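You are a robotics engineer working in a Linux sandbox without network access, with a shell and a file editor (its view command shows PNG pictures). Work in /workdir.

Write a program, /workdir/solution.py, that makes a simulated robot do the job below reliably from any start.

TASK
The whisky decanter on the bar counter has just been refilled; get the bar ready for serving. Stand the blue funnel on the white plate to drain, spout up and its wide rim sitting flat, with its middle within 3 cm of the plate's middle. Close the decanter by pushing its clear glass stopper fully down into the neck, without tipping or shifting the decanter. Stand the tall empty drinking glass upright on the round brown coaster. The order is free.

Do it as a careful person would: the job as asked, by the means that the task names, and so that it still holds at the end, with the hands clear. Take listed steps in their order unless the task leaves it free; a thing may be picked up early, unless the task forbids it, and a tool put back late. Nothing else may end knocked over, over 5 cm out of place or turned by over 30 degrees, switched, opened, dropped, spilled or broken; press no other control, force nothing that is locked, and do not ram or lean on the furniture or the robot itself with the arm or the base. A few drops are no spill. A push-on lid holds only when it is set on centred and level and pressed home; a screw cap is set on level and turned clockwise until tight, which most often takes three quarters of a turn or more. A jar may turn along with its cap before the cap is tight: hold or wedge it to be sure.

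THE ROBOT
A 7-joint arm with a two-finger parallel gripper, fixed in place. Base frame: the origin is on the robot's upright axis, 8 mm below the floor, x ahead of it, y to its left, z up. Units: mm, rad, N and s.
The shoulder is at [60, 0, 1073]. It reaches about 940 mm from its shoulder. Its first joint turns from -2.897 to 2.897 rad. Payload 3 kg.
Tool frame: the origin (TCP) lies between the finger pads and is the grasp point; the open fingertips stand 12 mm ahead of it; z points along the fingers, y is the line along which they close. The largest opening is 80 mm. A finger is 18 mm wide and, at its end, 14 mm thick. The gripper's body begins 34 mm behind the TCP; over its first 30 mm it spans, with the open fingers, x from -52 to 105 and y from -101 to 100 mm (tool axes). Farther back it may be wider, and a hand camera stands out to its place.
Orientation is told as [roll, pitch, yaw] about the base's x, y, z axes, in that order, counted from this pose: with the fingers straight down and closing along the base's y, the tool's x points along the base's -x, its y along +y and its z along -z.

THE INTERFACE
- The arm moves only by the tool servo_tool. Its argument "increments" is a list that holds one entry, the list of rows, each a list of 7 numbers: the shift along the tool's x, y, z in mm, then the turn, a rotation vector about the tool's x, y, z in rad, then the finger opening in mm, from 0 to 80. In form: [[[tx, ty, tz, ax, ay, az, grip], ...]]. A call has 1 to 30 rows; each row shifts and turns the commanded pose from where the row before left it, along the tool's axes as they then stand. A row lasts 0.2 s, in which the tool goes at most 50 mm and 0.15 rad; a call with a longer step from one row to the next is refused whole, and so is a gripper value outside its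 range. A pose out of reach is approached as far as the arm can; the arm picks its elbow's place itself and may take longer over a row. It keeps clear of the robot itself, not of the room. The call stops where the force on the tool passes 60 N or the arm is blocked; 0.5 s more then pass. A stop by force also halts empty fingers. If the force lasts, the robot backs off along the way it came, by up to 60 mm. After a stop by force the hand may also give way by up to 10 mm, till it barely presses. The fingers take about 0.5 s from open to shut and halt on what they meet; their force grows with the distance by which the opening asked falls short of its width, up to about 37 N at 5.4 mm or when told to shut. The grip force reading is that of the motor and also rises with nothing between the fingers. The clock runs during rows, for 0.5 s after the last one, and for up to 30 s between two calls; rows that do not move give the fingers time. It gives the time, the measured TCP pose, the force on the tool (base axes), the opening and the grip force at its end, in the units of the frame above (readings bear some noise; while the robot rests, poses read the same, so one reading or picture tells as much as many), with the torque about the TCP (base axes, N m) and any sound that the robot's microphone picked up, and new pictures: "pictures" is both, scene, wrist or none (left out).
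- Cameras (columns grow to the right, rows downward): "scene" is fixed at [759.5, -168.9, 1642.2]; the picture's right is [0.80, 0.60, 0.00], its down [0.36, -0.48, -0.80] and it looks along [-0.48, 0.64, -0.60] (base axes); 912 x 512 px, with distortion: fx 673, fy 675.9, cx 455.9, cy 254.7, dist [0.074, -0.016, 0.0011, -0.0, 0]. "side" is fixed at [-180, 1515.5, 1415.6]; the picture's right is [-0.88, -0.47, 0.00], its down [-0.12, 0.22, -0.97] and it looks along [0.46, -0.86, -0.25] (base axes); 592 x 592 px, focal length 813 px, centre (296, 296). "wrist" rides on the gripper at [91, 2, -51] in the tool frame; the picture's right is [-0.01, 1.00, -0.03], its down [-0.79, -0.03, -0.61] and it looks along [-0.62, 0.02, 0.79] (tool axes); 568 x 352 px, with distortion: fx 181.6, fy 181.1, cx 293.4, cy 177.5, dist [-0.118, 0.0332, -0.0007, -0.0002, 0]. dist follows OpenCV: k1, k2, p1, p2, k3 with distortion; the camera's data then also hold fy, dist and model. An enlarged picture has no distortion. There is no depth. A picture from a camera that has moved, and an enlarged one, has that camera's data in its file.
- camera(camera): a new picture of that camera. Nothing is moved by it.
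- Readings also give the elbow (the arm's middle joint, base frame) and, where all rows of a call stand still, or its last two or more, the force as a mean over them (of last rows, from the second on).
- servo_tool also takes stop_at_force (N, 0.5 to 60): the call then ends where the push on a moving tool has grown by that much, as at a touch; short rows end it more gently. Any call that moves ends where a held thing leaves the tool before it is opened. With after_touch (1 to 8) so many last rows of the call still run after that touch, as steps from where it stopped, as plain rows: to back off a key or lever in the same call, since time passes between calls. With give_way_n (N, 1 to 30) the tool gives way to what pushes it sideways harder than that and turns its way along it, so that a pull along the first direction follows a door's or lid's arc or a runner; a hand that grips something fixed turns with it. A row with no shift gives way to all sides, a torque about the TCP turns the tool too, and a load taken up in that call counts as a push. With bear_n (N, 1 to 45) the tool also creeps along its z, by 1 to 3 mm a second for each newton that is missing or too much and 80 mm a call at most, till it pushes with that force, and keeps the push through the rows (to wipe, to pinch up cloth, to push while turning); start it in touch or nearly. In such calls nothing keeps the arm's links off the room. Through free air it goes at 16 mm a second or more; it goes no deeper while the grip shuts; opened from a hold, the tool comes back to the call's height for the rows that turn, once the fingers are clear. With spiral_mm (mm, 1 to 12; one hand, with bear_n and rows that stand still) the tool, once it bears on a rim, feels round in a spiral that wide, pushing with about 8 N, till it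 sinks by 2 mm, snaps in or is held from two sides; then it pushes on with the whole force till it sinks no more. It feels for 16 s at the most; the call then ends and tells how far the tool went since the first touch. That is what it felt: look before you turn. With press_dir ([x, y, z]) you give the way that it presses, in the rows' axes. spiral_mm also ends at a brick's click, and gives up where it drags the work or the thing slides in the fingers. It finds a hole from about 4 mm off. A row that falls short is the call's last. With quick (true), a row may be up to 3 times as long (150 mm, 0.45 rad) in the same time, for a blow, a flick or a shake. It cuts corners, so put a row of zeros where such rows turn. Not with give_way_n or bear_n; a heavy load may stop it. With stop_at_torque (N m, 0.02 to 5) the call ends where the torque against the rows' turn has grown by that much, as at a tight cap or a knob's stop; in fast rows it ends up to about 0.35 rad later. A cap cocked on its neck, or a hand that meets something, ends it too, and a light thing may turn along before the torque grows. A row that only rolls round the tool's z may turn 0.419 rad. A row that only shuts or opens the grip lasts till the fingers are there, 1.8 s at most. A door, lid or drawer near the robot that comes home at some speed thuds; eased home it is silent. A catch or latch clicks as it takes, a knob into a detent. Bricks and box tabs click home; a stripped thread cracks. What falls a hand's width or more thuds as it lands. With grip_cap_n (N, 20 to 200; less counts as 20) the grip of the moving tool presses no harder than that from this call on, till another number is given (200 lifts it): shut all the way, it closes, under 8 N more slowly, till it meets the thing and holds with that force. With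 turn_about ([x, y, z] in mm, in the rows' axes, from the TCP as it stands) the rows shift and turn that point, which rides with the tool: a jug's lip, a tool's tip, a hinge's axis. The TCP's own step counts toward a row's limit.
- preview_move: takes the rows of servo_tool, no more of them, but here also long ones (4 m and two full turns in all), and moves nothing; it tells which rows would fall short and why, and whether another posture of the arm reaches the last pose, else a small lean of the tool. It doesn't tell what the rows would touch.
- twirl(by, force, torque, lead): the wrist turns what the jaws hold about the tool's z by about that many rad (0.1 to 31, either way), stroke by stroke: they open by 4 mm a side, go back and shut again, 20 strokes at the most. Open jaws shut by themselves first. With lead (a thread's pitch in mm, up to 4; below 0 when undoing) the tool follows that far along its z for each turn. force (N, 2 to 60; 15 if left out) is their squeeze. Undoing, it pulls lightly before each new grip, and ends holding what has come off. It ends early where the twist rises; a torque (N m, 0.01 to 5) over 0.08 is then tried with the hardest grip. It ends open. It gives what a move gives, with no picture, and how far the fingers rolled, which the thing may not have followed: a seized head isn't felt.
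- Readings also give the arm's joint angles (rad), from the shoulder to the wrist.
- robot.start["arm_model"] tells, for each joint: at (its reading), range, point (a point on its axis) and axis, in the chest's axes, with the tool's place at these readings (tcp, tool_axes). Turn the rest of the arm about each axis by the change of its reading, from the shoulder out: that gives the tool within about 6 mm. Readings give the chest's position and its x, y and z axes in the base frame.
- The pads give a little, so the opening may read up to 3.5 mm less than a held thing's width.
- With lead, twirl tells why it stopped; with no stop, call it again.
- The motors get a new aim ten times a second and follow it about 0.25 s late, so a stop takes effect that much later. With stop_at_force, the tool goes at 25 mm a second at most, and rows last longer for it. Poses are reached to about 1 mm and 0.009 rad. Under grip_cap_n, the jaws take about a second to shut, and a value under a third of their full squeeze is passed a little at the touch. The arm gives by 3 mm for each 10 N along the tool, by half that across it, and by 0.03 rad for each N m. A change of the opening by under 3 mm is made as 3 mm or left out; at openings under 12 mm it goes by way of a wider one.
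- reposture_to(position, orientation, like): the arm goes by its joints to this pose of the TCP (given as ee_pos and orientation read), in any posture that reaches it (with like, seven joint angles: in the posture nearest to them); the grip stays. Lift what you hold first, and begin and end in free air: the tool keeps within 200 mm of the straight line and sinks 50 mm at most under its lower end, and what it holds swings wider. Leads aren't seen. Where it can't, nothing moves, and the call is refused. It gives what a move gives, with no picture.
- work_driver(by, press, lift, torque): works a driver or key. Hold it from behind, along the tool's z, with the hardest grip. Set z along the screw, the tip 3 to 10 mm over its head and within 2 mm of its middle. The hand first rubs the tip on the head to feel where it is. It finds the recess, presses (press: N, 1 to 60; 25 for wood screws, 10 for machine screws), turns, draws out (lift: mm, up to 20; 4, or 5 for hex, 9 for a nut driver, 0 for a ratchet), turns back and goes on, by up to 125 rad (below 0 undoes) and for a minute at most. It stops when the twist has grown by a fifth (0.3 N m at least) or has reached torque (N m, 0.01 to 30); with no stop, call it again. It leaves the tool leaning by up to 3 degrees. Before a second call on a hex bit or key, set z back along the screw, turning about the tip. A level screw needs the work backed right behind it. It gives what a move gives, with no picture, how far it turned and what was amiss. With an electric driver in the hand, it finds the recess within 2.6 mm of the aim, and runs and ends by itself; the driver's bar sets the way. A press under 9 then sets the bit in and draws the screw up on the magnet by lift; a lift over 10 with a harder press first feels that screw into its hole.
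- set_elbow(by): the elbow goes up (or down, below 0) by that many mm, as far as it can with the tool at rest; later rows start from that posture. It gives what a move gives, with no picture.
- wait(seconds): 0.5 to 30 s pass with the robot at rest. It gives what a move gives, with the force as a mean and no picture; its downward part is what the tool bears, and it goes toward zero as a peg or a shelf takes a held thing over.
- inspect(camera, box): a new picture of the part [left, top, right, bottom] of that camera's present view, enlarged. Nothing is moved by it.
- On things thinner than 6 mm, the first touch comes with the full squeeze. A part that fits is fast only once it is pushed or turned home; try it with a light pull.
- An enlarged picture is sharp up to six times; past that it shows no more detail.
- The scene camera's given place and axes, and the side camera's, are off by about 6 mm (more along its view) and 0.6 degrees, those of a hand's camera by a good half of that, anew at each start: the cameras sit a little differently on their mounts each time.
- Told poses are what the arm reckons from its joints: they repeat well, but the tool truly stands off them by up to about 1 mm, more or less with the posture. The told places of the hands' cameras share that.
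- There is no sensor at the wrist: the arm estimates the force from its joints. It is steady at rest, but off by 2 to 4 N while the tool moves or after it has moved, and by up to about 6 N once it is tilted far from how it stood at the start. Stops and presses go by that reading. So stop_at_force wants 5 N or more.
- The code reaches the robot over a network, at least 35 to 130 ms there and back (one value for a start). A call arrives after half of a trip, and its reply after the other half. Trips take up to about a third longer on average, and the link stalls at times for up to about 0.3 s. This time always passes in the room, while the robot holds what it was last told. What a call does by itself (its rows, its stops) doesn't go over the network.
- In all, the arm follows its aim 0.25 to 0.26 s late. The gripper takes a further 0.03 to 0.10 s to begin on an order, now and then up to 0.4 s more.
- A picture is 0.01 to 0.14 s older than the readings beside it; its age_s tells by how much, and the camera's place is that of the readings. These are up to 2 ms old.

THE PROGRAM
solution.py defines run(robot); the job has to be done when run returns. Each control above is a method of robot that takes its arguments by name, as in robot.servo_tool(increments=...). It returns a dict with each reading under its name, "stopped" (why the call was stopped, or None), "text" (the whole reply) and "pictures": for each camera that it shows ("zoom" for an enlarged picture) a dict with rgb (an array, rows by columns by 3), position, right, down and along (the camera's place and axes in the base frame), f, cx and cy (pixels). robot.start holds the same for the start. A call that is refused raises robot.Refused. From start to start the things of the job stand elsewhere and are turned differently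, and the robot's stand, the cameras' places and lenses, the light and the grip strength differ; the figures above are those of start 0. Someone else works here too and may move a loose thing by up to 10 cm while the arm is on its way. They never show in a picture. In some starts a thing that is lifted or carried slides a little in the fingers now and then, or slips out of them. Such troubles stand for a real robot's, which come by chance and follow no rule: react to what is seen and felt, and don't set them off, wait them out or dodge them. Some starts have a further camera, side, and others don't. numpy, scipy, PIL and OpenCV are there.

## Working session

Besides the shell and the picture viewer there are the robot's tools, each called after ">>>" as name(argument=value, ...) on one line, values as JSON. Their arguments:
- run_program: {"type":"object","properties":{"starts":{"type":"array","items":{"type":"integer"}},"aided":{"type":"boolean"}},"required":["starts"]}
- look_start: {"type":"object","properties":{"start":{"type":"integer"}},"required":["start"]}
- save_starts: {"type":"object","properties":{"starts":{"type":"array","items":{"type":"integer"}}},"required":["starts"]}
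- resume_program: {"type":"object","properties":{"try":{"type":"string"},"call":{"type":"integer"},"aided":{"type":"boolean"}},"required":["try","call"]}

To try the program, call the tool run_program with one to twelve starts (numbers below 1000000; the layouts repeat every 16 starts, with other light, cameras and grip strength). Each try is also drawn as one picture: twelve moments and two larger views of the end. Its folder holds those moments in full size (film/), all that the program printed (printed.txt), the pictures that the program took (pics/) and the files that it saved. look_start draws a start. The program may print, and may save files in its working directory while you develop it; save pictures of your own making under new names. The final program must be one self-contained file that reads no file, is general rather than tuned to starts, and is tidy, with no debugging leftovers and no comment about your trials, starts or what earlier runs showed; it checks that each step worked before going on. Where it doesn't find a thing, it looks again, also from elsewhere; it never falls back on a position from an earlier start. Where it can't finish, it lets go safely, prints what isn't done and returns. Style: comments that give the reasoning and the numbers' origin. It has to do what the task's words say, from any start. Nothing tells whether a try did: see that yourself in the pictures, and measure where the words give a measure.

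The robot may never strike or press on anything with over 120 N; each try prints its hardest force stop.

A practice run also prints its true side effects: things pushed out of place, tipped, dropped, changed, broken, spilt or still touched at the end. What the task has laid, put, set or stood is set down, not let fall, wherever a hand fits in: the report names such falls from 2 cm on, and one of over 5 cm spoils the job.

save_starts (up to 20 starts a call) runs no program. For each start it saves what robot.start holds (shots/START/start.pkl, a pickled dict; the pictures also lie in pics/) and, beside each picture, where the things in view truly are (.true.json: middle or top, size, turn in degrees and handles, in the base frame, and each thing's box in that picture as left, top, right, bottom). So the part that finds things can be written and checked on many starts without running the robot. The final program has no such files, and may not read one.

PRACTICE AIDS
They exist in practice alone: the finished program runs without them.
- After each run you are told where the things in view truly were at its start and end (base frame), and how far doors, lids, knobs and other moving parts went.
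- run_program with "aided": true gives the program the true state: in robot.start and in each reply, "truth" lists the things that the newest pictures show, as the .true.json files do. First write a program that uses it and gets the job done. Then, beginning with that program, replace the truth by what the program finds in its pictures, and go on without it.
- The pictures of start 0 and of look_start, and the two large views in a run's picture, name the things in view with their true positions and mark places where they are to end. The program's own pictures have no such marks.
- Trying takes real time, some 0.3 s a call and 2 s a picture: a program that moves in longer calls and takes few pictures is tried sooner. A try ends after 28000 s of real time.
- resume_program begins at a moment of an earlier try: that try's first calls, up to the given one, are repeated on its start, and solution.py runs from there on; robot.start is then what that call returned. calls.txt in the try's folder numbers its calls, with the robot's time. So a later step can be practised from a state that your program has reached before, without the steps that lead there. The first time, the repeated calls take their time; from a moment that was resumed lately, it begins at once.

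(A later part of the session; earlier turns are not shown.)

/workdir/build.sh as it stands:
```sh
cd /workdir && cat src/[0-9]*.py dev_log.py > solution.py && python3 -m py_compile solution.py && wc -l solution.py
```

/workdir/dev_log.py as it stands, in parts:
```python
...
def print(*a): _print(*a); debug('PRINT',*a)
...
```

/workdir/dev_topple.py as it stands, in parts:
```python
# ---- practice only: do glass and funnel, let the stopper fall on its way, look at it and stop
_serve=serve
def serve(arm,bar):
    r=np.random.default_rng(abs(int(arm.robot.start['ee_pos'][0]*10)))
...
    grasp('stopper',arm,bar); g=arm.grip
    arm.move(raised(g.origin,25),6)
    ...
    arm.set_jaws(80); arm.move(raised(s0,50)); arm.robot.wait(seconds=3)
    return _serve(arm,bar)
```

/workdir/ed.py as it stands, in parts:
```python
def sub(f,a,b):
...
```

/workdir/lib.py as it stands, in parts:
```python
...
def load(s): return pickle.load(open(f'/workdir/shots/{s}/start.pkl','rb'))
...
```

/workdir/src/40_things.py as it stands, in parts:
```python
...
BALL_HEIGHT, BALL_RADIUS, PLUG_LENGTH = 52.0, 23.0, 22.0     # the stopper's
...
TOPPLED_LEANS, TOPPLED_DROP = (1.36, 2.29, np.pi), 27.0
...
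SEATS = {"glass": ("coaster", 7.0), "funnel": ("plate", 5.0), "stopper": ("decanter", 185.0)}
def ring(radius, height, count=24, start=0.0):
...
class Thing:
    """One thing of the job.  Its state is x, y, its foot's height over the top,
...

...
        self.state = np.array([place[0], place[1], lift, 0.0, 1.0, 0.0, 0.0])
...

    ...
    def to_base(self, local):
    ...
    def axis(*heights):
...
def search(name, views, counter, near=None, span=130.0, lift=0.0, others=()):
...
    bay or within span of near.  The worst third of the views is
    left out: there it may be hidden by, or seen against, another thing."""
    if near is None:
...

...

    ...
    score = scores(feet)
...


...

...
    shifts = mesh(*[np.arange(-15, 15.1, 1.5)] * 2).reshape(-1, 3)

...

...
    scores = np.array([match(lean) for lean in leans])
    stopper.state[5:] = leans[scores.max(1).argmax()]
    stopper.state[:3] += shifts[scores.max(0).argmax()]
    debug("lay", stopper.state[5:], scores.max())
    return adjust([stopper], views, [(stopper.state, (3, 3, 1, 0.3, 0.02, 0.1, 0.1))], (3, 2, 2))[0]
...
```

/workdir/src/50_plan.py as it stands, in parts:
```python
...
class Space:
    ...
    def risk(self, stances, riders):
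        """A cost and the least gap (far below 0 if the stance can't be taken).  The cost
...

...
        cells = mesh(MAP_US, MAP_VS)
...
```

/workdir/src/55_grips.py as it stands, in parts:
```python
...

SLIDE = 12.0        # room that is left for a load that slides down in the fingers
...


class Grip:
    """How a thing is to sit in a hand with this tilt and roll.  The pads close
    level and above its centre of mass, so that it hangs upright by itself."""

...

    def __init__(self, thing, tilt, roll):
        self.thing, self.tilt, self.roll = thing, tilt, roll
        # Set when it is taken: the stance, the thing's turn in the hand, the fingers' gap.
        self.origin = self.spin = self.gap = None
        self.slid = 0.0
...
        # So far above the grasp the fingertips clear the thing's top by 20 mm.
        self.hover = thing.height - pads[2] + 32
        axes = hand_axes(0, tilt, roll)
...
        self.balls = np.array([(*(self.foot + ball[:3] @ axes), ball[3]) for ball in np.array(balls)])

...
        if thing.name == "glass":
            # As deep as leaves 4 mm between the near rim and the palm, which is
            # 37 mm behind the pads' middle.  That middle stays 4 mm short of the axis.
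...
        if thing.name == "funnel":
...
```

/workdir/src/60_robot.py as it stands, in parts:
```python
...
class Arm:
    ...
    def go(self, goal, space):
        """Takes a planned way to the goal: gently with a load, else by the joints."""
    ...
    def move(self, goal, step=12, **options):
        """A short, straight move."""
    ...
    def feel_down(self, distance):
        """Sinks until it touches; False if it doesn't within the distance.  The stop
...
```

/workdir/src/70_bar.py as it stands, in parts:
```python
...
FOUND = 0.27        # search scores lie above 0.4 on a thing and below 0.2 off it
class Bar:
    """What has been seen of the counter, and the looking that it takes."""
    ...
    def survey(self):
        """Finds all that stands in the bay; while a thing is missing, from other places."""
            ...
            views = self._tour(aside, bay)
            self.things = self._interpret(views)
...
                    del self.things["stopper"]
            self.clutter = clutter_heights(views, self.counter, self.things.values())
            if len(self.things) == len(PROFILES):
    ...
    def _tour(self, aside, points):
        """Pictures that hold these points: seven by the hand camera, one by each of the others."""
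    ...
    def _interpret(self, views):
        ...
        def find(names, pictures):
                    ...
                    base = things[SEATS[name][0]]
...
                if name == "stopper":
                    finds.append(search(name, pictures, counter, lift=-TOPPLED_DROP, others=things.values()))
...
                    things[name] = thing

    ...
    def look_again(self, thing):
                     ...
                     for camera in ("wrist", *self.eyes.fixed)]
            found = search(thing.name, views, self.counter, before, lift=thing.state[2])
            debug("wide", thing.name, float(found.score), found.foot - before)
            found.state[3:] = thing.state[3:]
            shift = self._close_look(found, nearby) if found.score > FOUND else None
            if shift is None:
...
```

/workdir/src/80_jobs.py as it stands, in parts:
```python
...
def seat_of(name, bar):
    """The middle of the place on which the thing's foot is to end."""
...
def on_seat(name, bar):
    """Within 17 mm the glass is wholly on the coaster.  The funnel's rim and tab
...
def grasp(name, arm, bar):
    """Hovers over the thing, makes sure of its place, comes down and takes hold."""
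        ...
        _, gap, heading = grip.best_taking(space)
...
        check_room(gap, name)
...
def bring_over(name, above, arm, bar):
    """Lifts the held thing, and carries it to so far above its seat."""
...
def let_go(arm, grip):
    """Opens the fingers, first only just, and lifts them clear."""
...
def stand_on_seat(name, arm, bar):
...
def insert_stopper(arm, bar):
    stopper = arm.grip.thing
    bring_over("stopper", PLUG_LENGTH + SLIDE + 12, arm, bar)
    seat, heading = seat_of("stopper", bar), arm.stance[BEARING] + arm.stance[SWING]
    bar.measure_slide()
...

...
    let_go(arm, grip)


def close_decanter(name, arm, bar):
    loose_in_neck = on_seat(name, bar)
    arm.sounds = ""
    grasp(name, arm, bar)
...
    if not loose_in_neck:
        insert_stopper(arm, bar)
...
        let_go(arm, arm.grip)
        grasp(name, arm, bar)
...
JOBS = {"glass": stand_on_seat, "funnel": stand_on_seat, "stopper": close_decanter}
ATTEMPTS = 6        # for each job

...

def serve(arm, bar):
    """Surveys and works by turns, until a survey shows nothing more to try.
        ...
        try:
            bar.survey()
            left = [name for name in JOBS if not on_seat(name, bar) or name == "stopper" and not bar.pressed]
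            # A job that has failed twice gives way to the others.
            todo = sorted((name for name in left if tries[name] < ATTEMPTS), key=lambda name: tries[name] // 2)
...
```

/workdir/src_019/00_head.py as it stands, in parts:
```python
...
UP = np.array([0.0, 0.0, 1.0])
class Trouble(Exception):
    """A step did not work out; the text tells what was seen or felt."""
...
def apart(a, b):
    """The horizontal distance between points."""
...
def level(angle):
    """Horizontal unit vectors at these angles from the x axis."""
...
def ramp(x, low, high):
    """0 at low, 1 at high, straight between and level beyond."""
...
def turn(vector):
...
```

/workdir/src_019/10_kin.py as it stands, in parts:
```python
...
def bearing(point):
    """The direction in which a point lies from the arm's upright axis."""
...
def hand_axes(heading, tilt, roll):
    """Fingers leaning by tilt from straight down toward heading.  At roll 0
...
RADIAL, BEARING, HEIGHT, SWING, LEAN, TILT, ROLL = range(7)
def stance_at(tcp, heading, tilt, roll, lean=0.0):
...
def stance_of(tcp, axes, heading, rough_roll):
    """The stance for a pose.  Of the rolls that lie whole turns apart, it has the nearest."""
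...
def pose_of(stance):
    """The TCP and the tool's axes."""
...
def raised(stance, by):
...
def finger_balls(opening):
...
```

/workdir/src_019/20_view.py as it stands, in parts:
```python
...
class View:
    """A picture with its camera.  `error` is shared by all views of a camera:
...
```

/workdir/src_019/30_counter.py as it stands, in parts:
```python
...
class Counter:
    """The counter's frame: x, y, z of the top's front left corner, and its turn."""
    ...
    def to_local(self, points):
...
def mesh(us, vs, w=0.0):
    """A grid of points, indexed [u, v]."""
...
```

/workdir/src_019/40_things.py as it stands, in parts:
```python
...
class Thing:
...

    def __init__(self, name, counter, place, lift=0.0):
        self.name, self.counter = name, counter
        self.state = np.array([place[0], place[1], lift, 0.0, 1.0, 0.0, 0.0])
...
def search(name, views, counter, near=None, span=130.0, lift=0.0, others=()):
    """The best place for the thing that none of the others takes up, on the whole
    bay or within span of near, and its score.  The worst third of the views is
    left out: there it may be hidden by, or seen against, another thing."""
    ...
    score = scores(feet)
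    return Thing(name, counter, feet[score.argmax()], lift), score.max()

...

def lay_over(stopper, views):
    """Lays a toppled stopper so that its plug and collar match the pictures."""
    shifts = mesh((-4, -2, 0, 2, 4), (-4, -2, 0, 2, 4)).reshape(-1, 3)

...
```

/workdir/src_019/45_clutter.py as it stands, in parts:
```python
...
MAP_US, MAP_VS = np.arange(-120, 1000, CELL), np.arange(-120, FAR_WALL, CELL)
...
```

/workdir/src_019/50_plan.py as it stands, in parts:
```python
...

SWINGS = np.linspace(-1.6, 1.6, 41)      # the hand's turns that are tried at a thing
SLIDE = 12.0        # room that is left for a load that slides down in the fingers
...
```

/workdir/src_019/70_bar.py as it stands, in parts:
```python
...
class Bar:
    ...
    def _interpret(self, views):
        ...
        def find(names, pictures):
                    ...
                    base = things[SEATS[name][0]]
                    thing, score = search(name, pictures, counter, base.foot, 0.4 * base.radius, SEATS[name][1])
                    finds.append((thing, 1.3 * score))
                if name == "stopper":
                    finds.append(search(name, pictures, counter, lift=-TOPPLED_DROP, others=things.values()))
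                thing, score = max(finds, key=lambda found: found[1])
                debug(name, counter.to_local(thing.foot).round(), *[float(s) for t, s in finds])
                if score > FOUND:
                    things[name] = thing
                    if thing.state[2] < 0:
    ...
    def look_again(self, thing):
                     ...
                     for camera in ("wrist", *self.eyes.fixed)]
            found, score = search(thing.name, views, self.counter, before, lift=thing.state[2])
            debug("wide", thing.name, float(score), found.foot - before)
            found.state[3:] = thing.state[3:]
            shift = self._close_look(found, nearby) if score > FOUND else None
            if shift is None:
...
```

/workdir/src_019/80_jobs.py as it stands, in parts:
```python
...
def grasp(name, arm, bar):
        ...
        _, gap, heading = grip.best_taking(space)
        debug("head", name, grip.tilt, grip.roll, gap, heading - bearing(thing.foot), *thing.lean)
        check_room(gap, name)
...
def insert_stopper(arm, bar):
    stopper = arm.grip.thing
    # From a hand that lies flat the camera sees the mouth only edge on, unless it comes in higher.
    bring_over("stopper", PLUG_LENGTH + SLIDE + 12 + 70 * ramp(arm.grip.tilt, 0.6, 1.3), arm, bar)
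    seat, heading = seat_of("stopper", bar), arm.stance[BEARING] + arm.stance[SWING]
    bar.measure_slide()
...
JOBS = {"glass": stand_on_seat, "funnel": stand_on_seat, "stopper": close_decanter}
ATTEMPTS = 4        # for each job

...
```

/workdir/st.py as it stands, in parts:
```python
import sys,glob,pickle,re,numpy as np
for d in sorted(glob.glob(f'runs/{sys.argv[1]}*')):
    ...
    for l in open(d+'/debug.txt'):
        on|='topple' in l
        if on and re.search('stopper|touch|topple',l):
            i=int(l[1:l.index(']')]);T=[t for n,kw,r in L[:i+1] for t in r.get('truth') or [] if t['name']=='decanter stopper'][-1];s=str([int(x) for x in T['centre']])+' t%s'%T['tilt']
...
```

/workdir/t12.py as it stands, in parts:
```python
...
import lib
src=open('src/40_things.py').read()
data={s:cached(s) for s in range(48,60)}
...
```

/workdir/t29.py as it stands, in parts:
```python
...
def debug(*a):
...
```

```bash
cd /workdir && python3 - <<'E'
from ed import sub
s=open('src/50_plan.py').read()
a=s.index('SWINGS = ')
open('src/50_plan.py','w').write(s[:a].rstrip('\n')+'''

    def clearing(self):
        """The roomiest spot of the top that lies before the cabinet, and well off the edge."""
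        cells = mesh(MAP_US, MAP_VS)
        handy = (abs(cells - (400, 160, 0)) <= (200, 35, 0)).all(-1)
        return self.counter.to_base(cells[handy][self.field.min(2)[handy].argmax()])


''')
open('src/55_grips.py','w').write('''# ---------------------------------------------------------------- ways to hold the things

SLIDE = 12.0        # room that is left for a load that slides down in the fingers
PADS = 3.0          # the middle of the 18 mm pads lies so far ahead of the TCP


class Grip:
    """How a thing is to sit in a hand with this tilt and roll.  The pads close
    level and above its centre of mass, so that it hangs upright by itself."""

    swings = np.linspace(-1.6, 1.6, 41)     # the headings that are tried, less the bearing

    def __init__(self, thing, tilt, roll):
        self.thing, self.tilt, self.roll = thing, tilt, roll
        # Set when it is taken: the stance, the thing's turn in the hand, the fingers' gap.
        self.origin = self.spin = self.gap = None
        self.slid = 0.0
        pads, self.width, balls = self.shape()
        # So far above the grasp the fingertips clear the thing's top by 20 mm.
        self.hover = thing.height - pads[2] + 32
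        axes = hand_axes(0, tilt, roll)
        self.foot = (0, 0, PADS) - pads @ axes
        self.balls = np.array([(*(self.foot + ball[:3] @ axes), ball[3]) for ball in np.array(balls)])

    def shape(self):
        """Where the pads' middle goes, the width there, and balls that cover the
        thing.  Places count from its foot, with x along the hand's heading."""
        thing = self.thing
        if thing.name == "glass":
            # As deep as leaves 4 mm between the near rim and the palm, which is
            # 37 mm behind the pads' middle.  That middle stays 4 mm short of the axis.
            depth = (33 - (thing.radius - 3) * np.sin(self.tilt)) / np.cos(self.tilt)
            return (np.array([-4, 0, thing.height - min(depth, 20)]), 2 * thing.radius,
                    [(*p, 4) for p in ring(26, 4, 8)] + [(0, 0, h, 34) for h in (36, 75, 115)])
        if thing.name == "funnel":
            # By the middle of its spout.  The tab may stand out on any side.
            return ((thing.height - 29) * UP, 14.0,
                    [(*p, 5) for p in (*ring(73, 5, 14), *ring(40, 5, 4))] + [(0, 0, 36, 34)])
        # So deep that the palm backs the stopper up if it slides in the push.
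        return ((thing.height - 30) * UP, 2 * BALL_RADIUS,
                [(0, 0, BALL_HEIGHT, 25), (0, 0, 24, 19), (0, 0, 10, 11), (0, 0, 10 - SLIDE, 10)])

    @property
    def failing(self):
        """The thing is leaving the pads, and hangs too low for anything to be under it."""
        return self.slid > 22 and self.thing.state[2] < 30

    def slide(self, by):
        """Notes that the thing has slid down in the fingers."""
        shift = -by * UP @ hand_axes(0, self.tilt, self.roll)
        self.slid += by
        self.foot += shift
        self.balls[:, :3] += shift

    def stance(self, foot, heading):
        """The stance that has the thing's foot there."""
        return stance_at(foot - hand_axes(heading, self.tilt, self.roll) @ self.foot,
                         heading, self.tilt, self.roll)

    def taking(self, heading):
        """The stance at the thing itself.  The hand leans along with it, so that
        both come upright together."""
        tcp, axes = pose_of(self.stance(self.thing.foot, heading))
        pivot, tipped = self.thing.pivot, turn(self.thing.lean)
        return stance_of(pivot + (tcp - pivot) @ tipped.T, tipped @ axes, heading, self.roll)

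    def headings(self):
        """Those with which the thing can be taken."""
        return bearing(self.thing.foot) + self.swings

    def best_taking(self, space):
        """Cost, least gap and heading of the roomiest way to come down on the thing."""
        return self._roomiest(self.taking(self.headings()), space)

    def best_placing(self, foot, space):
        """Likewise, for setting it down with its foot there."""
        return self._roomiest(self.stance(foot, bearing(foot) + self.swings), space)

    def _roomiest(self, stances, space):
        cost, gap = space.risk(np.linspace(stances, raised(stances, self.hover), 3), finger_balls(80))
        cost = cost.max(0) + 0.04 * stances[:, SWING] ** 2
        best = cost.argmin()
        return cost[best], gap[:, best].min(), stances[best, BEARING] + stances[best, SWING]


class Righting(Grip):
    """Takes a stopper that lies flat by the middle of its ball, closing across it."""

    def shape(self):
        return (BALL_HEIGHT * self.thing.state[4] * UP, *super().shape()[1:])

    def headings(self):
        x, y, _ = self.thing.lean
        return np.arctan2(-x, y) + 2 * np.pi * np.arange(-2, 2)


class Turnover(Righting):
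    """Takes a toppled stopper only to lay it down afresh, with its plug away from
    the robot.  The fingers may close askew by as much as keeps them off its collar.
    If the plug points upward, 0.7 rad tip it into the next lower of its resting poses."""

    def __init__(self, thing, first_tilt, roll, askew):
        self.first_tilt, self.swings = first_tilt, np.array([askew])
        super().__init__(thing, first_tilt - 0.7 * (thing.axes[2, 2] < 0), roll)

    def shape(self):
        pads, width, balls = super().shape()
        plug = [(*(pads + 36 * hand_axes(-self.swings[0], lean, 0)[:, 2]), 17) for lean in (1.6, 2.4)]
        # 4 mm short of the ball's middle, to leave room between plug and palm.
        return pads - 4 * hand_axes(0, self.tilt, 0)[:, 2], width, balls[:1] + plug

    def headings(self):
        return super().headings() + np.pi + self.swings[0]

    def taking(self, heading):
        tcp = self.thing.pivot - (PADS + 4) * hand_axes(heading, self.first_tilt, 0)[..., 2]
        return stance_at(tcp, heading, self.first_tilt, self.roll)

    def fits(self):
        """Whether the plug stays 54 degrees or more off the palm's middle, and the top is
        cleared by the camera (up to a tilt of 0.45) or by the back of the hand (up to 1)."""
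        fingers = hand_axes(self.headings()[0], self.first_tilt, 0)[:, 2]
        return fingers @ self.thing.axes[:, 2] < 0.59 and all(
            -1.01 < tilt * np.cos(self.roll) < 0.45 for tilt in (self.first_tilt, self.tilt))


# For each thing: the hand's rolls, its tilts, the tilt that suits best and the
# cost of leaving that.  The glass stands under the cabinet, so the hand must
# lean; the stopper is pressed straight down, so it should not.
HOLDS = {"glass": ((-np.pi,), np.arange(0.5, 1.26, 0.05), 0.8, 0.5),
         "funnel": ((-np.pi, 0), np.arange(0, 1.01, 0.1), 0.5, 0.3),
         "stopper": ((0,), np.arange(-0.2, 0.56, 0.05), 0.0, 4.0)}


def choose_grip(thing, seat, space):
    """The grip that leaves most room both where the thing is and where it goes."""
    offers = []         # grip, where it takes the thing's foot, and its cost apart from room
    if thing.toppled:
        clearing = space.clearing() - TOPPLED_DROP * UP
        for tilt, roll, askew in product(np.arange(-0.6, 1.01, 0.1), (0, -np.pi), np.linspace(-0.7, 0.7, 5)):
            grip = Turnover(thing, tilt, roll, askew)
            if grip.fits():
                offers.append((grip, clearing, 1 + 0.5 * askew**2))
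        if thing.axes[2, 2] > 0:
            offers += [(Righting(thing, tilt, 0), seat, 0) for tilt in np.arange(0.55, 0.91, 0.05)]
    else:
        rolls, tilts, liked, weight = HOLDS[thing.name]
        offers = [(Grip(thing, tilt, roll), seat, weight * (tilt - liked) ** 2 + 0.1 * rolls.index(roll))
                  for roll, tilt in product(rolls, tilts)]
    costs = [grip.best_taking(space)[0] + grip.best_placing(foot, space)[0] + cost for grip, foot, cost in offers]
    return offers[np.argmin(costs)][0]


''')
sub('80_jobs.py','''    # From a hand that lies flat the camera sees the mouth only edge on, unless it comes in higher.
    bring_over("stopper", PLUG_LENGTH + SLIDE + 12 + 70 * ramp(arm.grip.tilt, 0.6, 1.3), arm, bar)
''','''    bring_over("stopper", PLUG_LENGTH + SLIDE + 12, arm, bar)
''')
sub('80_jobs.py','''def close_decanter(name, arm, bar):
    loose_in_neck, toppled = on_seat(name, bar), bar.things[name].toppled
    arm.sounds = ""
    grasp(name, arm, bar)
    if not loose_in_neck:
        insert_stopper(arm, bar)
    if toppled:                 # the hand lies too flat to push
''','''def lay_down_afresh(arm, bar):
    """Moves a toppled stopper to where the next attempt has room to right it."""
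    grip, space = arm.grip, bar.space(arm.grip.thing)
    foot = space.clearing() - TOPPLED_DROP * UP
    arm.move(raised(grip.origin, 30), 6)
    arm.go(grip.stance(foot + 25 * UP, grip.best_placing(foot, space)[2]), space)
    if not arm.feel_down(40):
        raise Trouble("the stopper met nothing to lie on")
    debug("touch", grip.thing.foot - foot, arm.gap)
    let_go(arm, grip)


def close_decanter(name, arm, bar):
    loose_in_neck = on_seat(name, bar)
    arm.sounds = ""
    grasp(name, arm, bar)
    if isinstance(arm.grip, Turnover):
        return lay_down_afresh(arm, bar)
    if not loose_in_neck:
        insert_stopper(arm, bar)
    if isinstance(arm.grip, Righting):      # the hand lies too flat to push
''')
sub('80_jobs.py','ATTEMPTS = 4 ','ATTEMPTS = 6 ')
sub('80_jobs.py','debug("head", name, grip.tilt, grip.roll, gap, heading - bearing(thing.foot), *thing.lean)','debug("head", name, grip.tilt, grip.roll, gap, heading - bearing(thing.foot), type(grip).__name__, grip.swings[0])')
sub('70_bar.py','''            self.things = self._interpret(views)
            stopper = self.things.get("stopper")
            if stopper and stopper.state[2] < 0:
                # It has toppled.  Which way its plug points shows only in enlarged pictures.
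                around = stopper.pivot + np.vstack([ring(70, -25, 8), ring(70, 45, 8)])
                if not lay_over(stopper, self._tour(aside, around)):
                    del self.things["stopper"]
''','''            self.things = self._interpret(views)
            stopper = self.things["stopper"]
            if stopper.score < FOUND or stopper.state[2] < 0:
                # It is small and clear.  If it shows faintly or has toppled, it takes
                # enlarged pictures; by chance they bear out a quarter of an outline at most.
                close = self._tour(aside, stopper.pivot + np.vstack([ring(70, -25, 8), ring(70, 45, 8)]))
                if fit_stopper(stopper, [view for view in close if view.camera == "wrist"]) < 0.35:
                    del self.things["stopper"]
''')
sub('70_bar.py','''                    thing, score = search(name, pictures, counter, base.foot, 0.4 * base.radius, SEATS[name][1])
                    finds.append((thing, 1.3 * score))
''','''                    finds.append(search(name, pictures, counter, base.foot, 0.4 * base.radius, SEATS[name][1]))
                    finds[-1].score *= 1.3      # so small a patch holds few chance matches
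''')
sub('70_bar.py','''                thing, score = max(finds, key=lambda found: found[1])
                debug(name, counter.to_local(thing.foot).round(), *[float(s) for t, s in finds])
                if score > FOUND:
''','''                thing = max(finds, key=lambda found: found.score)
                debug(name, counter.to_local(thing.foot).round(), *[float(t.score) for t in finds])
                if thing.score > FOUND or name == "stopper":
''')
sub('70_bar.py','found, score = search(','found = search(')
sub('70_bar.py','float(score), found.foot','float(found.score), found.foot')
sub('70_bar.py','if score > FOUND else None','if found.score > FOUND else None')
sub('40_things.py','''    return Thing(name, counter, feet[score.argmax()], lift), score.max()''','''    return Thing(name, counter, feet[score.argmax()], lift, score.max())''')
sub('40_things.py','''    def __init__(self, name, counter, place, lift=0.0):
        self.name, self.counter = name, counter''','''    def __init__(self, name, counter, place, lift=0.0, score=0.0):
        self.name, self.counter, self.score = name, counter, score''')
sub('40_things.py','''    """The best place for the thing that none of the others takes up, on the whole
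    bay or within span of near, and its score.  The worst''','''    """The thing at the best place that none of the others takes up, on the whole
    bay or within span of near.  The worst''')
sub('40_things.py','''def lay_over(stopper, views):
    """Lays a toppled stopper so that it matches these close views, first on a coarse
    grid of places and leans.  Gives the share of its outline that they bear out."""''','''def fit_stopper(stopper, views):
    """Fits the stopper to these close views, first on a grid of places and, if it lies
    low, of leans.  Gives the share of its outline that they bear out."""''')
sub('40_things.py','''    leans = np.vstack([ring(lean, 0, 36) for lean in TOPPLED_LEANS])[:, :2]
''','''    leans = np.vstack([ring(lean, 0, 36)[:, :2] for lean in TOPPLED_LEANS] if stopper.state[2] < 0 else [(0, 0)])
''')
sub('40_things.py','''scores.max(1).reshape(3, -1).max(1))''','''scores.max())''')
s=open('dev_topple.py').read()
s=s.replace('def serve','_serve=serve\ndef serve').replace('''    bar.survey()
    return []''','    return _serve(arm,bar)').replace('''    bar.survey()
    for k in('glass','funnel'): stand_on_seat(k,arm,bar)
''','''    j=JOBS.pop('stopper'); _serve(arm,bar); JOBS['stopper']=j
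''')
open('dev_topple.py','w').write(s)
s=open('st.py').read().replace("'stopper|touch|press|topple|close dec'","'stopper|touch|topple'");open('st.py','w').write(s)
E
cat > t36.py <<'E'
from t29 import *
from multiprocessing import Pool
def f(x):
    d,cs,th,cl,vd,T=x
    V=[View.__new__(View) for v in vd];[v.__dict__.update(x) for v,x in zip(V,vd)];W=[v for v in V if v.camera=='wrist']
    b=Bar.__new__(Bar);b.counter=Counter(cs);b.clutter=cl;b.things={}
    for n,s in th.items(): b.things[n]=Thing(n,b.counter,s);b.things[n].state[:]=s
    s=b.things['stopper'];fit_stopper(s,W);sp=b.space(s);o=d
    b.clutter=cl*((apart(mesh(MAP_US,MAP_VS),b.counter.to_local(s.to_base([0,0,15])))>30))
    sp=b.space(s)
    for k in range(3):
        t=time.process_time();g=choose_grip(s,seat_of('stopper',b),sp);t=time.process_time()-t;c,gap,h=g.best_taking(sp);foot=sp.clearing()-27*UP
        o+=f" | L{np.linalg.norm(s.lean):.1f} {type(g).__name__[:4]} t{g.taking(h)[TILT]:.1f} r{g.roll:.0f} a{g.swings[0]:.1f} gap {gap:.0f}/{g.best_placing(foot if type(g) is Turnover else seat_of('stopper',b),sp)[1]:.0f}"
        if type(g) is not Turnover: break
        s.state[:2]=foot[:2];s.state[5:]=(2.29 if np.linalg.norm(s.lean)>3 else 1.36)*level(bearing(foot)-np.pi/2)[:2]
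    return o+f' {t:.1f}s {b.counter.to_local(foot)[:2]}'
if __name__=='__main__': print(*Pool(2).map(f,pickle.load(open('cache/lying2.pkl','rb'))),sep='\n')
E
export OMP_NUM_THREADS=1 OPENBLAS_NUM_THREADS=1; python3 t36.py
```

```text
65 | L2.3 Turn t0.5 r-3 a0.0 gap 28/33 | L1.4 Turn t-0.2 r0 a0.0 gap 31/33 | L1.4 Turn t-0.2 r0 a0.0 gap 31/33 0.4s [520. 192.]
66 | L2.3 Turn t0.1 r0 a0.3 gap -44/32 | L1.4 Righ t-0.5 r0 a-1.6 gap 27/28 0.4s [392. 192.]
67 | L2.3 Turn t0.2 r0 a-0.3 gap 31/32 | L1.4 Righ t-0.6 r0 a-1.6 gap 28/28 0.4s [424. 184.]
68 | L1.4 Righ t-0.7 r0 a-1.6 gap 28/29 0.4s [408. 192.]
69 | L1.4 Righ t-0.6 r0 a-1.6 gap 22/29 0.4s [400. 192.]
70 | L1.4 Turn t-0.3 r0 a0.3 gap 32/33 | L1.4 Righ t-0.6 r0 a-1.6 gap 29/29 0.4s [392. 136.]
71 | L2.3 Turn t0.1 r0 a0.0 gap -11/32 | L1.4 Righ t-0.5 r0 a-1.6 gap 27/28 0.4s [432. 192.]
72 | L1.4 Turn t-0.1 r0 a-0.3 gap 28/33 | L1.4 Righ t-0.7 r0 a-1.6 gap 29/28 0.4s [360. 192.]
73 | L3.1 Turn t1.0 r-3 a0.0 gap -32/33 | L2.3 Turn t0.5 r-3 a0.0 gap 31/33 | L1.4 Righ t-0.5 r0 a-1.6 gap 27/28 0.4s [328. 184.]
74 | L2.3 Turn t0.1 r0 a-0.7 gap 2/32 | L1.4 Righ t-0.5 r0 a-1.6 gap 28/29 0.4s [400. 192.]
75 | L2.3 Turn t0.1 r0 a0.3 gap -34/1 | L1.4 Righ t-0.5 r0 a-1.6 gap 27/28 0.4s [400. 168.]
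```

```bash
cd /workdir && python3 - <<'E'
from ed import sub
sub('50_plan.py','(400, 160, 0)) <= (200, 35, 0)','(400, 140, 0)) <= (200, 30, 0)')
sub('55_grips.py','1 + 0.5 * askew**2','1.5 + 0.5 * askew**2')
s=open('t36.py').read().replace("        if type(g) is not Turnover: break","        if k==2 and d=='65': print([(np.round(r.best_taking(sp),1),np.round(r.best_placing(seat_of('stopper',b),sp),1)) for r in [Righting(s,t,0) for t in (.55,.7,.9)]])\n        if type(g) is not Turnover: break");open('t36.py','w').write(s)
E
export OMP_NUM_THREADS=1 OPENBLAS_NUM_THREADS=1; python3 t36.py | head -4;  sh build.sh; cat dev_topple.py >> solution.py
```

```text
[(array([ 13.6, -21.9,   4.1]), array([ 0.1, 29.1,  0.8])), (array([ 13.6, -21.9,   4.1]), array([ 0.1, 29.1,  0.8])), (array([ 13.5, -21.9,   4.1]), array([ 0.1, 29.1,  0.8]))]
65 | L2.3 Turn t0.4 r-3 a0.0 gap 28/18 | L1.4 Turn t-0.1 r0 a0.3 gap 26/27 | L1.4 Turn t-0.1 r0 a0.3 gap 26/27 0.3s [512. 168.]
66 | L2.3 Turn t0.1 r0 a0.3 gap -44/32 | L1.4 Righ t-0.5 r0 a-1.6 gap 27/28 0.3s [384. 168.]
67 | L2.3 Turn t0.2 r0 a-0.3 gap 31/32 | L1.4 Righ t-0.6 r0 a-1.6 gap 28/28 0.3s [424. 168.]
1724 solution.py
```

>>> run_program(starts=[65,67,68,69,70,71,72,74], aided=true)

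```text
start 65: the program ran to its end; ended at 820 s after 491 calls; force stops 0; side effects: decanter/cap tipped; picture: runs/021_start65/film.png
truly, at the start (base frame, mm): funnel middle [386.0, 506.0, 968.0], turned 76.0 degrees; side plate middle [130.0, 543.0, 915.0], turned -27.0 degrees; crystal decanter middle [541.0, 448.0, 1009.0], turned 42.0 degrees; highball glass middle [272.0, 745.0, 978.0], turned 170.0 degrees; coaster middle [114.0, 755.0, 909.0], turned -28.0 degrees; bitters bottle middle [338.0, 641.0, 970.0], turned -10.0 degrees
truly, at the end (base frame, mm): funnel middle [130.0, 544.0, 974.0], turned 106.0 degrees; side plate middle [130.0, 543.0, 915.0], turned -27.0 degrees; crystal decanter middle [541.0, 448.0, 1009.0], turned 42.0 degrees; highball glass middle [113.0, 753.0, 985.0], turned 177.0 degrees; coaster middle [114.0, 755.0, 909.0], turned -28.0 degrees; decanter stopper middle [478.0, 581.0, 927.0], turned -13.0 degrees
truly, parts that move: left bar cabinet drawer slides from 0 (shut) to 408 (open) mm: 52.2 at the start, 52.2 to 52.2 on the way, 52.2 at the end
Not done: the stopper is not in its place at the decanter.

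start 67: the program ran to its end; ended at 464 s after 261 calls; force stops 0; side effects: none; picture: runs/021_start67/film.png
truly, at the start (base frame, mm): funnel middle [410.0, 299.0, 976.0], turned -24.0 degrees; side plate middle [237.0, 559.0, 923.0], turned 32.0 degrees; crystal decanter middle [498.0, 171.0, 1017.0], turned -140.0 degrees; highball glass middle [487.0, 546.0, 986.0], turned 135.0 degrees; coaster middle [344.0, 742.0, 917.0], turned -161.0 degrees; whisky tumbler middle [674.0, 408.0, 1451.0], turned -43.0 degrees; whisky tumbler middle [602.0, 496.0, 1451.0], turned -48.0 degrees; kitchen roll middle [755.0, 130.0, 1028.0], turned -45.0 degrees; whisky tumbler middle [528.0, 588.0, 1451.0], turned -56.0 degrees; decanter stopper middle [576.0, 369.0, 951.0], turned -51.0 degrees
truly, at the end (base frame, mm): funnel middle [238.0, 561.0, 982.0], turned 39.0 degrees; side plate middle [237.0, 559.0, 923.0], turned 32.0 degrees; crystal decanter middle [497.0, 172.0, 1017.0], turned -140.0 degrees; highball glass middle [345.0, 742.0, 993.0], turned 151.0 degrees; coaster middle [344.0, 742.0, 917.0], turned -161.0 degrees; decanter stopper middle [497.0, 172.0, 1136.0], turned 102.0 degrees; kitchen roll middle [755.0, 130.0, 1028.0], turned -45.0 degrees; whisky tumbler middle [674.0, 408.0, 1451.0], turned -43.0 degrees; whisky tumbler middle [602.0, 496.0, 1451.0], turned -48.0 degrees
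truly, parts that move: left bar cabinet drawer slides from 0 (shut) to 408 (open) mm: 0 at the start, 0 to 0 on the way, 0 at the end
The bar is ready.

start 68: the program ran to its end; ended at 1382 s after 745 calls; force stops 0; side effects: decanter/cap tipped; picture: runs/021_start68/film.png
truly, at the start (base frame, mm): funnel middle [342.0, 499.0, 973.0], turned -25.0 degrees; side plate middle [173.0, 657.0, 921.0], turned -24.0 degrees; crystal decanter middle [450.0, 246.0, 1014.0], turned -34.0 degrees; highball glass middle [447.0, 611.0, 983.0], turned -48.0 degrees; coaster middle [314.0, 882.0, 914.0], turned -92.0 degrees
truly, at the end (base frame, mm): funnel middle [173.0, 659.0, 979.0], turned -11.0 degrees; side plate middle [172.0, 657.0, 921.0], turned -24.0 degrees; crystal decanter middle [451.0, 247.0, 1014.0], turned -34.0 degrees; highball glass middle [312.0, 883.0, 990.0], turned -58.0 degrees; coaster middle [314.0, 882.0, 914.0], turned -92.0 degrees; drink can middle [667.0, 333.0, 972.0], turned -141.0 degrees; whisky tumbler middle [609.0, 490.0, 1448.0], turned -35.0 degrees
truly, parts that move: left bar cabinet drawer slides from 0 (shut) to 408 (open) mm: 0 at the start, 0 to 0 on the way, 0 at the end
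Looking again, because the stopper slipped out of the fingers.
Looking again, because the stopper did not enter the neck.
Looking again, because the stopper did not enter the neck.
Looking again, because the stopper did not enter the neck.
Looking again, because the stopper did not enter the neck.
Not found: stopper
Not done: the stopper is not in its place at the decanter.

start 69: the program ran to its end; ended at 366 s after 197 calls; force stops 0; side effects: none; picture: runs/021_start69/film.png
truly, at the start (base frame, mm): funnel middle [429.0, 331.0, 981.0], turned 174.0 degrees; side plate middle [227.0, 430.0, 928.0], turned 41.0 degrees; crystal decanter middle [501.0, 148.0, 1022.0], turned -23.0 degrees; highball glass middle [496.0, 490.0, 991.0], turned 166.0 degrees; coaster middle [326.0, 725.0, 922.0], turned 79.0 degrees; decanter stopper middle [603.0, 324.0, 956.0], turned -39.0 degrees
truly, at the end (base frame, mm): funnel middle [227.0, 430.0, 987.0], turned -163.0 degrees; side plate middle [227.0, 430.0, 928.0], turned 41.0 degrees; crystal decanter middle [501.0, 148.0, 1022.0], turned -23.0 degrees; highball glass middle [327.0, 726.0, 998.0], turned -173.0 degrees; coaster middle [326.0, 725.0, 922.0], turned 79.0 degrees; decanter stopper middle [501.0, 148.0, 1141.0], turned 112.0 degrees
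truly, parts that move: left bar cabinet drawer slides from 0 (shut) to 408 (open) mm: 0 at the start, 0 to 0 on the way, 0 at the end; middle bar cabinet drawer slides from 0 (shut) to 334 (open) mm: 0 at the start, 0 to 0 on the way, 0 at the end
The bar is ready.

start 70: the program ran to its end; ended at 377 s after 198 calls; force stops 0; side effects: none; picture: runs/021_start70/film.png
truly, at the start (base frame, mm): funnel middle [328.0, 432.0, 984.0], turned -141.0 degrees; side plate middle [179.0, 664.0, 932.0], turned 85.0 degrees; crystal decanter middle [430.0, 268.0, 1026.0], turned -130.0 degrees; highball glass middle [417.0, 555.0, 995.0], turned -64.0 degrees; coaster middle [346.0, 884.0, 925.0], turned -28.0 degrees; decanter stopper middle [495.0, 438.0, 960.0], turned -46.0 degrees; whisky tumbler middle [427.0, 652.0, 1459.0], turned -51.0 degrees; wine cork middle [589.0, 515.0, 944.0], turned -46.0 degrees
truly, at the end (base frame, mm): funnel middle [179.0, 665.0, 991.0], turned -136.0 degrees; side plate middle [179.0, 664.0, 932.0], turned 85.0 degrees; crystal decanter middle [430.0, 267.0, 1026.0], turned -130.0 degrees; highball glass middle [345.0, 883.0, 1002.0], turned -58.0 degrees; coaster middle [346.0, 884.0, 925.0], turned -28.0 degrees; decanter stopper middle [430.0, 267.0, 1145.0], turned -132.0 degrees
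truly, parts that move: left bar cabinet drawer slides from 0 (shut) to 408 (open) mm: 0 at the start, 0 to 0 on the way, 0 at the end
The bar is ready.

start 71: the program ran to its end; ended at 435 s after 241 calls; force stops 0; side effects: none; picture: runs/021_start71/film.png
truly, at the start (base frame, mm): funnel middle [424.0, 349.0, 968.0], turned -130.0 degrees; side plate middle [257.0, 519.0, 915.0], turned 101.0 degrees; crystal decanter middle [523.0, 220.0, 1009.0], turned -138.0 degrees; highball glass middle [471.0, 554.0, 978.0], turned 37.0 degrees; coaster middle [391.0, 790.0, 909.0], turned 167.0 degrees; whisky tumbler middle [588.0, 508.0, 1443.0], turned -47.0 degrees; whisky tumbler middle [662.0, 420.0, 1443.0], turned -42.0 degrees; whisky tumbler middle [513.0, 598.0, 1443.0], turned -56.0 degrees
truly, at the end (base frame, mm): funnel middle [259.0, 521.0, 974.0], turned -81.0 degrees; side plate middle [257.0, 519.0, 915.0], turned 101.0 degrees; crystal decanter middle [523.0, 220.0, 1009.0], turned -138.0 degrees; highball glass middle [390.0, 789.0, 985.0], turned 50.0 degrees; coaster middle [391.0, 790.0, 909.0], turned 167.0 degrees; decanter stopper middle [523.0, 220.0, 1128.0], turned 0.0 degrees; whisky tumbler middle [662.0, 420.0, 1443.0], turned -42.0 degrees; drink can middle [666.0, 343.0, 966.0], turned 88.0 degrees; whisky tumbler middle [588.0, 508.0, 1443.0], turned -47.0 degrees
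truly, parts that move: left bar cabinet drawer slides from 0 (shut) to 408 (open) mm: 0 at the start, 0 to 0 on the way, 0 at the end
Looking again, because the stopper slipped out of the fingers.
The bar is ready.

start 72: the program ran to its end; ended at 462 s after 261 calls; force stops 0; side effects: none; picture: runs/021_start72/film.png
truly, at the start (base frame, mm): funnel middle [246.0, 412.0, 979.0], turned 141.0 degrees; side plate middle [69.0, 667.0, 926.0], turned -48.0 degrees; crystal decanter middle [389.0, 294.0, 1020.0], turned -180.0 degrees; highball glass middle [407.0, 610.0, 989.0], turned 143.0 degrees; coaster middle [393.0, 815.0, 920.0], turned 69.0 degrees
truly, at the end (base frame, mm): funnel middle [69.0, 667.0, 985.0], turned -162.0 degrees; side plate middle [69.0, 667.0, 926.0], turned -48.0 degrees; crystal decanter middle [388.0, 295.0, 1020.0], turned -180.0 degrees; highball glass middle [391.0, 816.0, 996.0], turned 145.0 degrees; coaster middle [393.0, 815.0, 920.0], turned 69.0 degrees; decanter stopper middle [389.0, 295.0, 1139.0], turned 36.0 degrees
truly, parts that move: left bar cabinet drawer slides from 0 (shut) to 408 (open) mm: 0 at the start, 0 to 0 on the way, 0 at the end
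The bar is ready.

start 74: the program ran to its end; ended at 482 s after 262 calls; force stops 0; side effects: none; picture: runs/021_start74/film.png
truly, at the start (base frame, mm): funnel middle [341.0, 504.0, 969.0], turned -130.0 degrees; side plate middle [106.0, 456.0, 916.0], turned -120.0 degrees; crystal decanter middle [563.0, 410.0, 1010.0], turned -177.0 degrees; highball glass middle [321.0, 678.0, 979.0], turned -12.0 degrees; coaster middle [169.0, 755.0, 910.0], turned -114.0 degrees; whisky tumbler middle [420.0, 667.0, 1443.0], turned -4.0 degrees; decanter stopper middle [491.0, 558.0, 944.0], turned -7.0 degrees
truly, at the end (base frame, mm): funnel middle [105.0, 456.0, 975.0], turned -112.0 degrees; side plate middle [106.0, 456.0, 916.0], turned -120.0 degrees; crystal decanter middle [563.0, 410.0, 1010.0], turned -177.0 degrees; highball glass middle [171.0, 756.0, 986.0], turned -75.0 degrees; coaster middle [169.0, 755.0, 910.0], turned -114.0 degrees; decanter stopper middle [563.0, 410.0, 1129.0], turned 20.0 degrees; ginger beer bottle middle [696.0, 527.0, 992.0], turned -174.0 degrees; whisky tumbler middle [420.0, 667.0, 1443.0], turned -4.0 degrees
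truly, parts that move: left bar cabinet drawer slides from 0 (shut) to 408 (open) mm: 0 at the start, 0 to 0 on the way, 0 at the end
The bar is ready.
```

```bash
cd /workdir && sh build.sh; python3 st.py 021 | cut -c1-110 | sed 's/stopper //' | awk '/^==/{k=0} k++<17'
```

```text
1724 solution.py
== 021_start65
[96] topple 6.13  | [486, 628, 969] t1
[123] [429. 109. -27.] 0.26 0.12 0.64  | [392, 524, 938] t131
[144] head -0.30 0 25.41 -0.17 Turnover 0.00  | 
[147] close 0.62 [0. 0. 0.]  | 
[156] touch [ 0.1 -0.4 0.2] 46.40  | [478, 580, 929] t91
[181] [513. 178. -27.] 0.21 0.09 0.80  | [479, 588, 927] t78
[202] head -0.00 0 22.20 0.31 Turnover 0.35  | 
[206] close 0.83 [-0.5 -0.5 0. ]  | 
[214] touch [ 0.3 0.3 -0.4] 48.20  | [479, 582, 927] t78
[239] [512. 172. -27.] 0.20 0.09 0.77  | [477, 583, 927] t78
[260] head -0.00 0 26.18 0.32 Turnover 0.35  | 
[264] close 0.82 [0. 0.5 0. ]  | 
[272] touch [ 0.4 0.3 -0.5] 48.20  | [478, 580, 927] t78
[297] [512. 168. -27.] 0.20 0.09 0.75  | 
[318] head -0.10 0 26.39 0.34 Turnover 0.35  | 
[322] close 0.81 [0. 0. 0.]  | 
== 021_start67
[93] topple 0.04  | [560, 327, 978] t0
[119] [499. 25. -27.] 0.22 0.12 0.37  | [402, 250, 946] t131
[139] head -0.50 0 31.45 -0.53 Turnover -0.35  | 
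[142] close 0.54 [-1.5 0.5 0. ]  | 
[151] touch [0.3 0.2 0.7] 48.40  | [467, 403, 938] t92
[177] [425. 173. -27.] 0.19 0.12 0.63  | [469, 404, 935] t78
[198] head 0.75 0 28.58 3.05 Righting -1.60  | 
[202] close 0.49 [0. 1. 0.]  | 
[209] head 0.75 0 28.66 0.00  | [469, 404, 975] t78
[222] close 0.47 [-0.2 0.5 -1. ]  | [496, 171, 1182] t1
[225] touch [0.8 0.4 1.2] 46.90  | [497, 172, 1138] t1
[228] head -0.00 0 25.30 -0.08 Grip -1.60  | [497, 172, 1137] t0
[231] close 0.70 [0.5 0.5 0. ]  | 
[261] [623. 59. 185.] 0.15 0.65 0.14  | [497, 172, 1136] t0
== 021_start68
[97] topple 5.30  | [508, 414, 973] t0
[123] [439. 30. -27.] 0.21 0.09 0.58  | [321, 332, 933] t78
[143] head 0.75 0 28.25 1.62 Righting -1.60  | 
[146] close 0.55 [0.5 0.5 0. ]  | 
[151] !! the slipped out of the fingers.  | [299, 348, 943] t125
[174] [416. 28. -27.] 0.24 0.10 0.47  | [296, 349, 943] t131
[195] head -0.60 0 30.49 -1.58 Turnover 0.00  | 
[198] close 0.49 [-0.5 0. 0. ]  | 
[208] touch [-0.2 -0.7 -0.1] 46.80  | [385, 477, 935] t91
[234] [399. 174. -27.] 0.21 0.08 0.69  | [388, 482, 933] t78
[255] head 0.75 0 28.28 3.14 Righting -1.60  | 
[258] close 0.54 [ 0.5 -1. 0. ]  | 
[263] head 0.75 0 29.13 0.08  | [388, 483, 971] t78
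[276] close 0.36 [ 0.6 -0.8 -5.5]  | [462, 254, 1177] t4
[280] close 0.33 [ 0.3 -0.4 2.5]  | [461, 254, 1156] t5
[280] touch [-0.1 -0.4 19.5] 47.10  | 
== 021_start69
[92] topple 3.88  | [581, 286, 981] t0
[118] [474. 335. -27.] 0.21 0.12 0.60  | [627, 434, 940] t78
[139] head 0.75 0 28.59 -2.37 Righting -1.60  | 
[142] close 0.53 [-0.5 0.5 0. ]  | 
[147] head 0.75 0 27.50 0.00  | [627, 434, 979] t78
[157] close 0.45 [ 0.2 -0.5 -1. ]  | [502, 147, 1187] t1
[160] touch [-0.4 0.4 0.9] 47.30  | [501, 148, 1142] t1
[163] head -0.00 0 23.77 -0.24 Grip -1.60  | [501, 148, 1142] t0
[166] close 0.61 [0. 0.5 0. ]  | 
[197] [553. 45. 185.] 0.11 0.49 0.15  | [501, 148, 1141] t0
== 021_start70
[95] topple 0.43  | [476, 388, 985] t0
[121] [373. 60. -27.] 0.17 0.10 0.58  | [271, 422, 944] t78
[142] head 0.90 0 28.43 2.65 Righting -1.60  | 
[145] close 0.47 [-0.5 0.5 0. ]  | 
[150] head 0.90 0 28.07 0.40  | [271, 423, 983] t78
[160] close 0.51 [ 0. 0. -0.5]  | [429, 267, 1191] t1
[163] touch [ 0.7 -0.6 1. ] 47.20  | [430, 266, 1146] t0
[166] head 0.05 0 23.54 0.24 Grip -1.60  | 
[168] close 0.69 [0. 0.5 0. ]  | 
[198] [598. 79. 185.] 0.16 0.50 0.18  | [430, 267, 1145] t0
== 021_start71
[88] topple 0.30  | [552, 335, 968] t0
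[113] [421. 136. -27.] 0.24 0.06 0.52  | [404, 391, 927] t78
[134] head 0.90 0 28.83 -1.18 Righting -1.60  | 
[137] close 0.36 [ 0.5 -1. 0. ]  | 
[142] head 0.90 0 27.55 0.00  | [404, 390, 967] t78
[143] !! the slipped out of the fingers.  | [378, 348, 927] t78
[166] [436. 91. -27.] 0.21 0.07 0.50  | 
[186] head 0.90 0 28.79 -0.99 Righting -1.60  | 
[189] close 0.42 [ 1. -0.5 0. ]  | 
[194] head 0.90 0 27.69 0.00  | [378, 347, 966] t78
[202] close 0.40 [-0.2 0.5 -1.5]  | [523, 220, 1174] t2
[205] touch [-0.1 -0.4 2.1] 46.90  | [523, 220, 1130] t1
[208] head 0.10 0 24.62 0.32 Grip -1.60  | [523, 220, 1130] t0
[211] close 0.63 [1. 0.5 0. ]  | 
[241] [617. 112. 185.] 0.14 0.77 0.19  | [523, 220, 1128] t0
== 021_start72
[92] topple 6.14  | [462, 437, 978] t0
[119] [432. 95. -27.] 0.19 0.11 0.55  | [292, 408, 938] t78
[140] head -0.20 0 29.39 1.94 Turnover -0.35  | 
[143] close 0.67 [0. 0. 0.]  | 
[154] touch [ 0.1 0.4 -0.2] 48.00  | [310, 526, 938] t78
[180] [349. 166. -27.] 0.19 0.13 0.62  | [303, 530, 938] t78
[201] head 0.75 0 28.54 3.02 Righting -1.60  | 
[205] close 0.48 [ 1. -0.5 0. ]  | 
[212] head 0.75 0 28.32 0.32  | [304, 534, 977] t78
[221] close 0.46 [-0.9 0.5 -5. ]  | [388, 294, 1180] t1
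[224] touch [-0.1 0.2 0.7] 46.40  | [388, 294, 1140] t1
[227] head 0.05 0 24.37 -0.16 Grip -1.60  | [388, 295, 1140] t0
[230] close 0.66 [0. 1. 0.]  | 
[261] [571. 71. 185.] 0.15 0.43 0.19  | [389, 295, 1139] t1
== 021_start74
[97] topple 1.63  | [506, 526, 969] t1
[125] [543. 196. -27.] 0.23 0.17 0.42  | [511, 516, 939] t131
[146] head -0.60 0 -1.97 0.55 Turnover 0.00  | 
[149] close 0.45 [-1. 0. 0.]  | 
[158] touch [ 0.4 1.2 -0.2] 47.10  | [371, 508, 930] t90
[184] [413. 177. -27.] 0.24 0.17 0.64  | [382, 509, 928] t78
[205] head 0.90 0 28.65 3.25 Righting -1.60  | 
[208] close 0.43 [0. 0. 0.]  | 
[213] head 0.90 0 28.06 0.00  | [382, 509, 967] t78
[223] close 0.48 [0. 0. 0.]  | [564, 409, 1176] t0
[226] touch [-0.2 -0.4 0.9] 47.30  | [562, 409, 1130] t1
[229] head 0.25 0 21.08 0.32 Grip -1.60  | [562, 409, 1130] t0
[231] close 0.61 [0.5 1. 0. ]  | 
[262] [608. 106. 185.] 0.16 0.55 0.20  | [563, 410, 1129] t0
```

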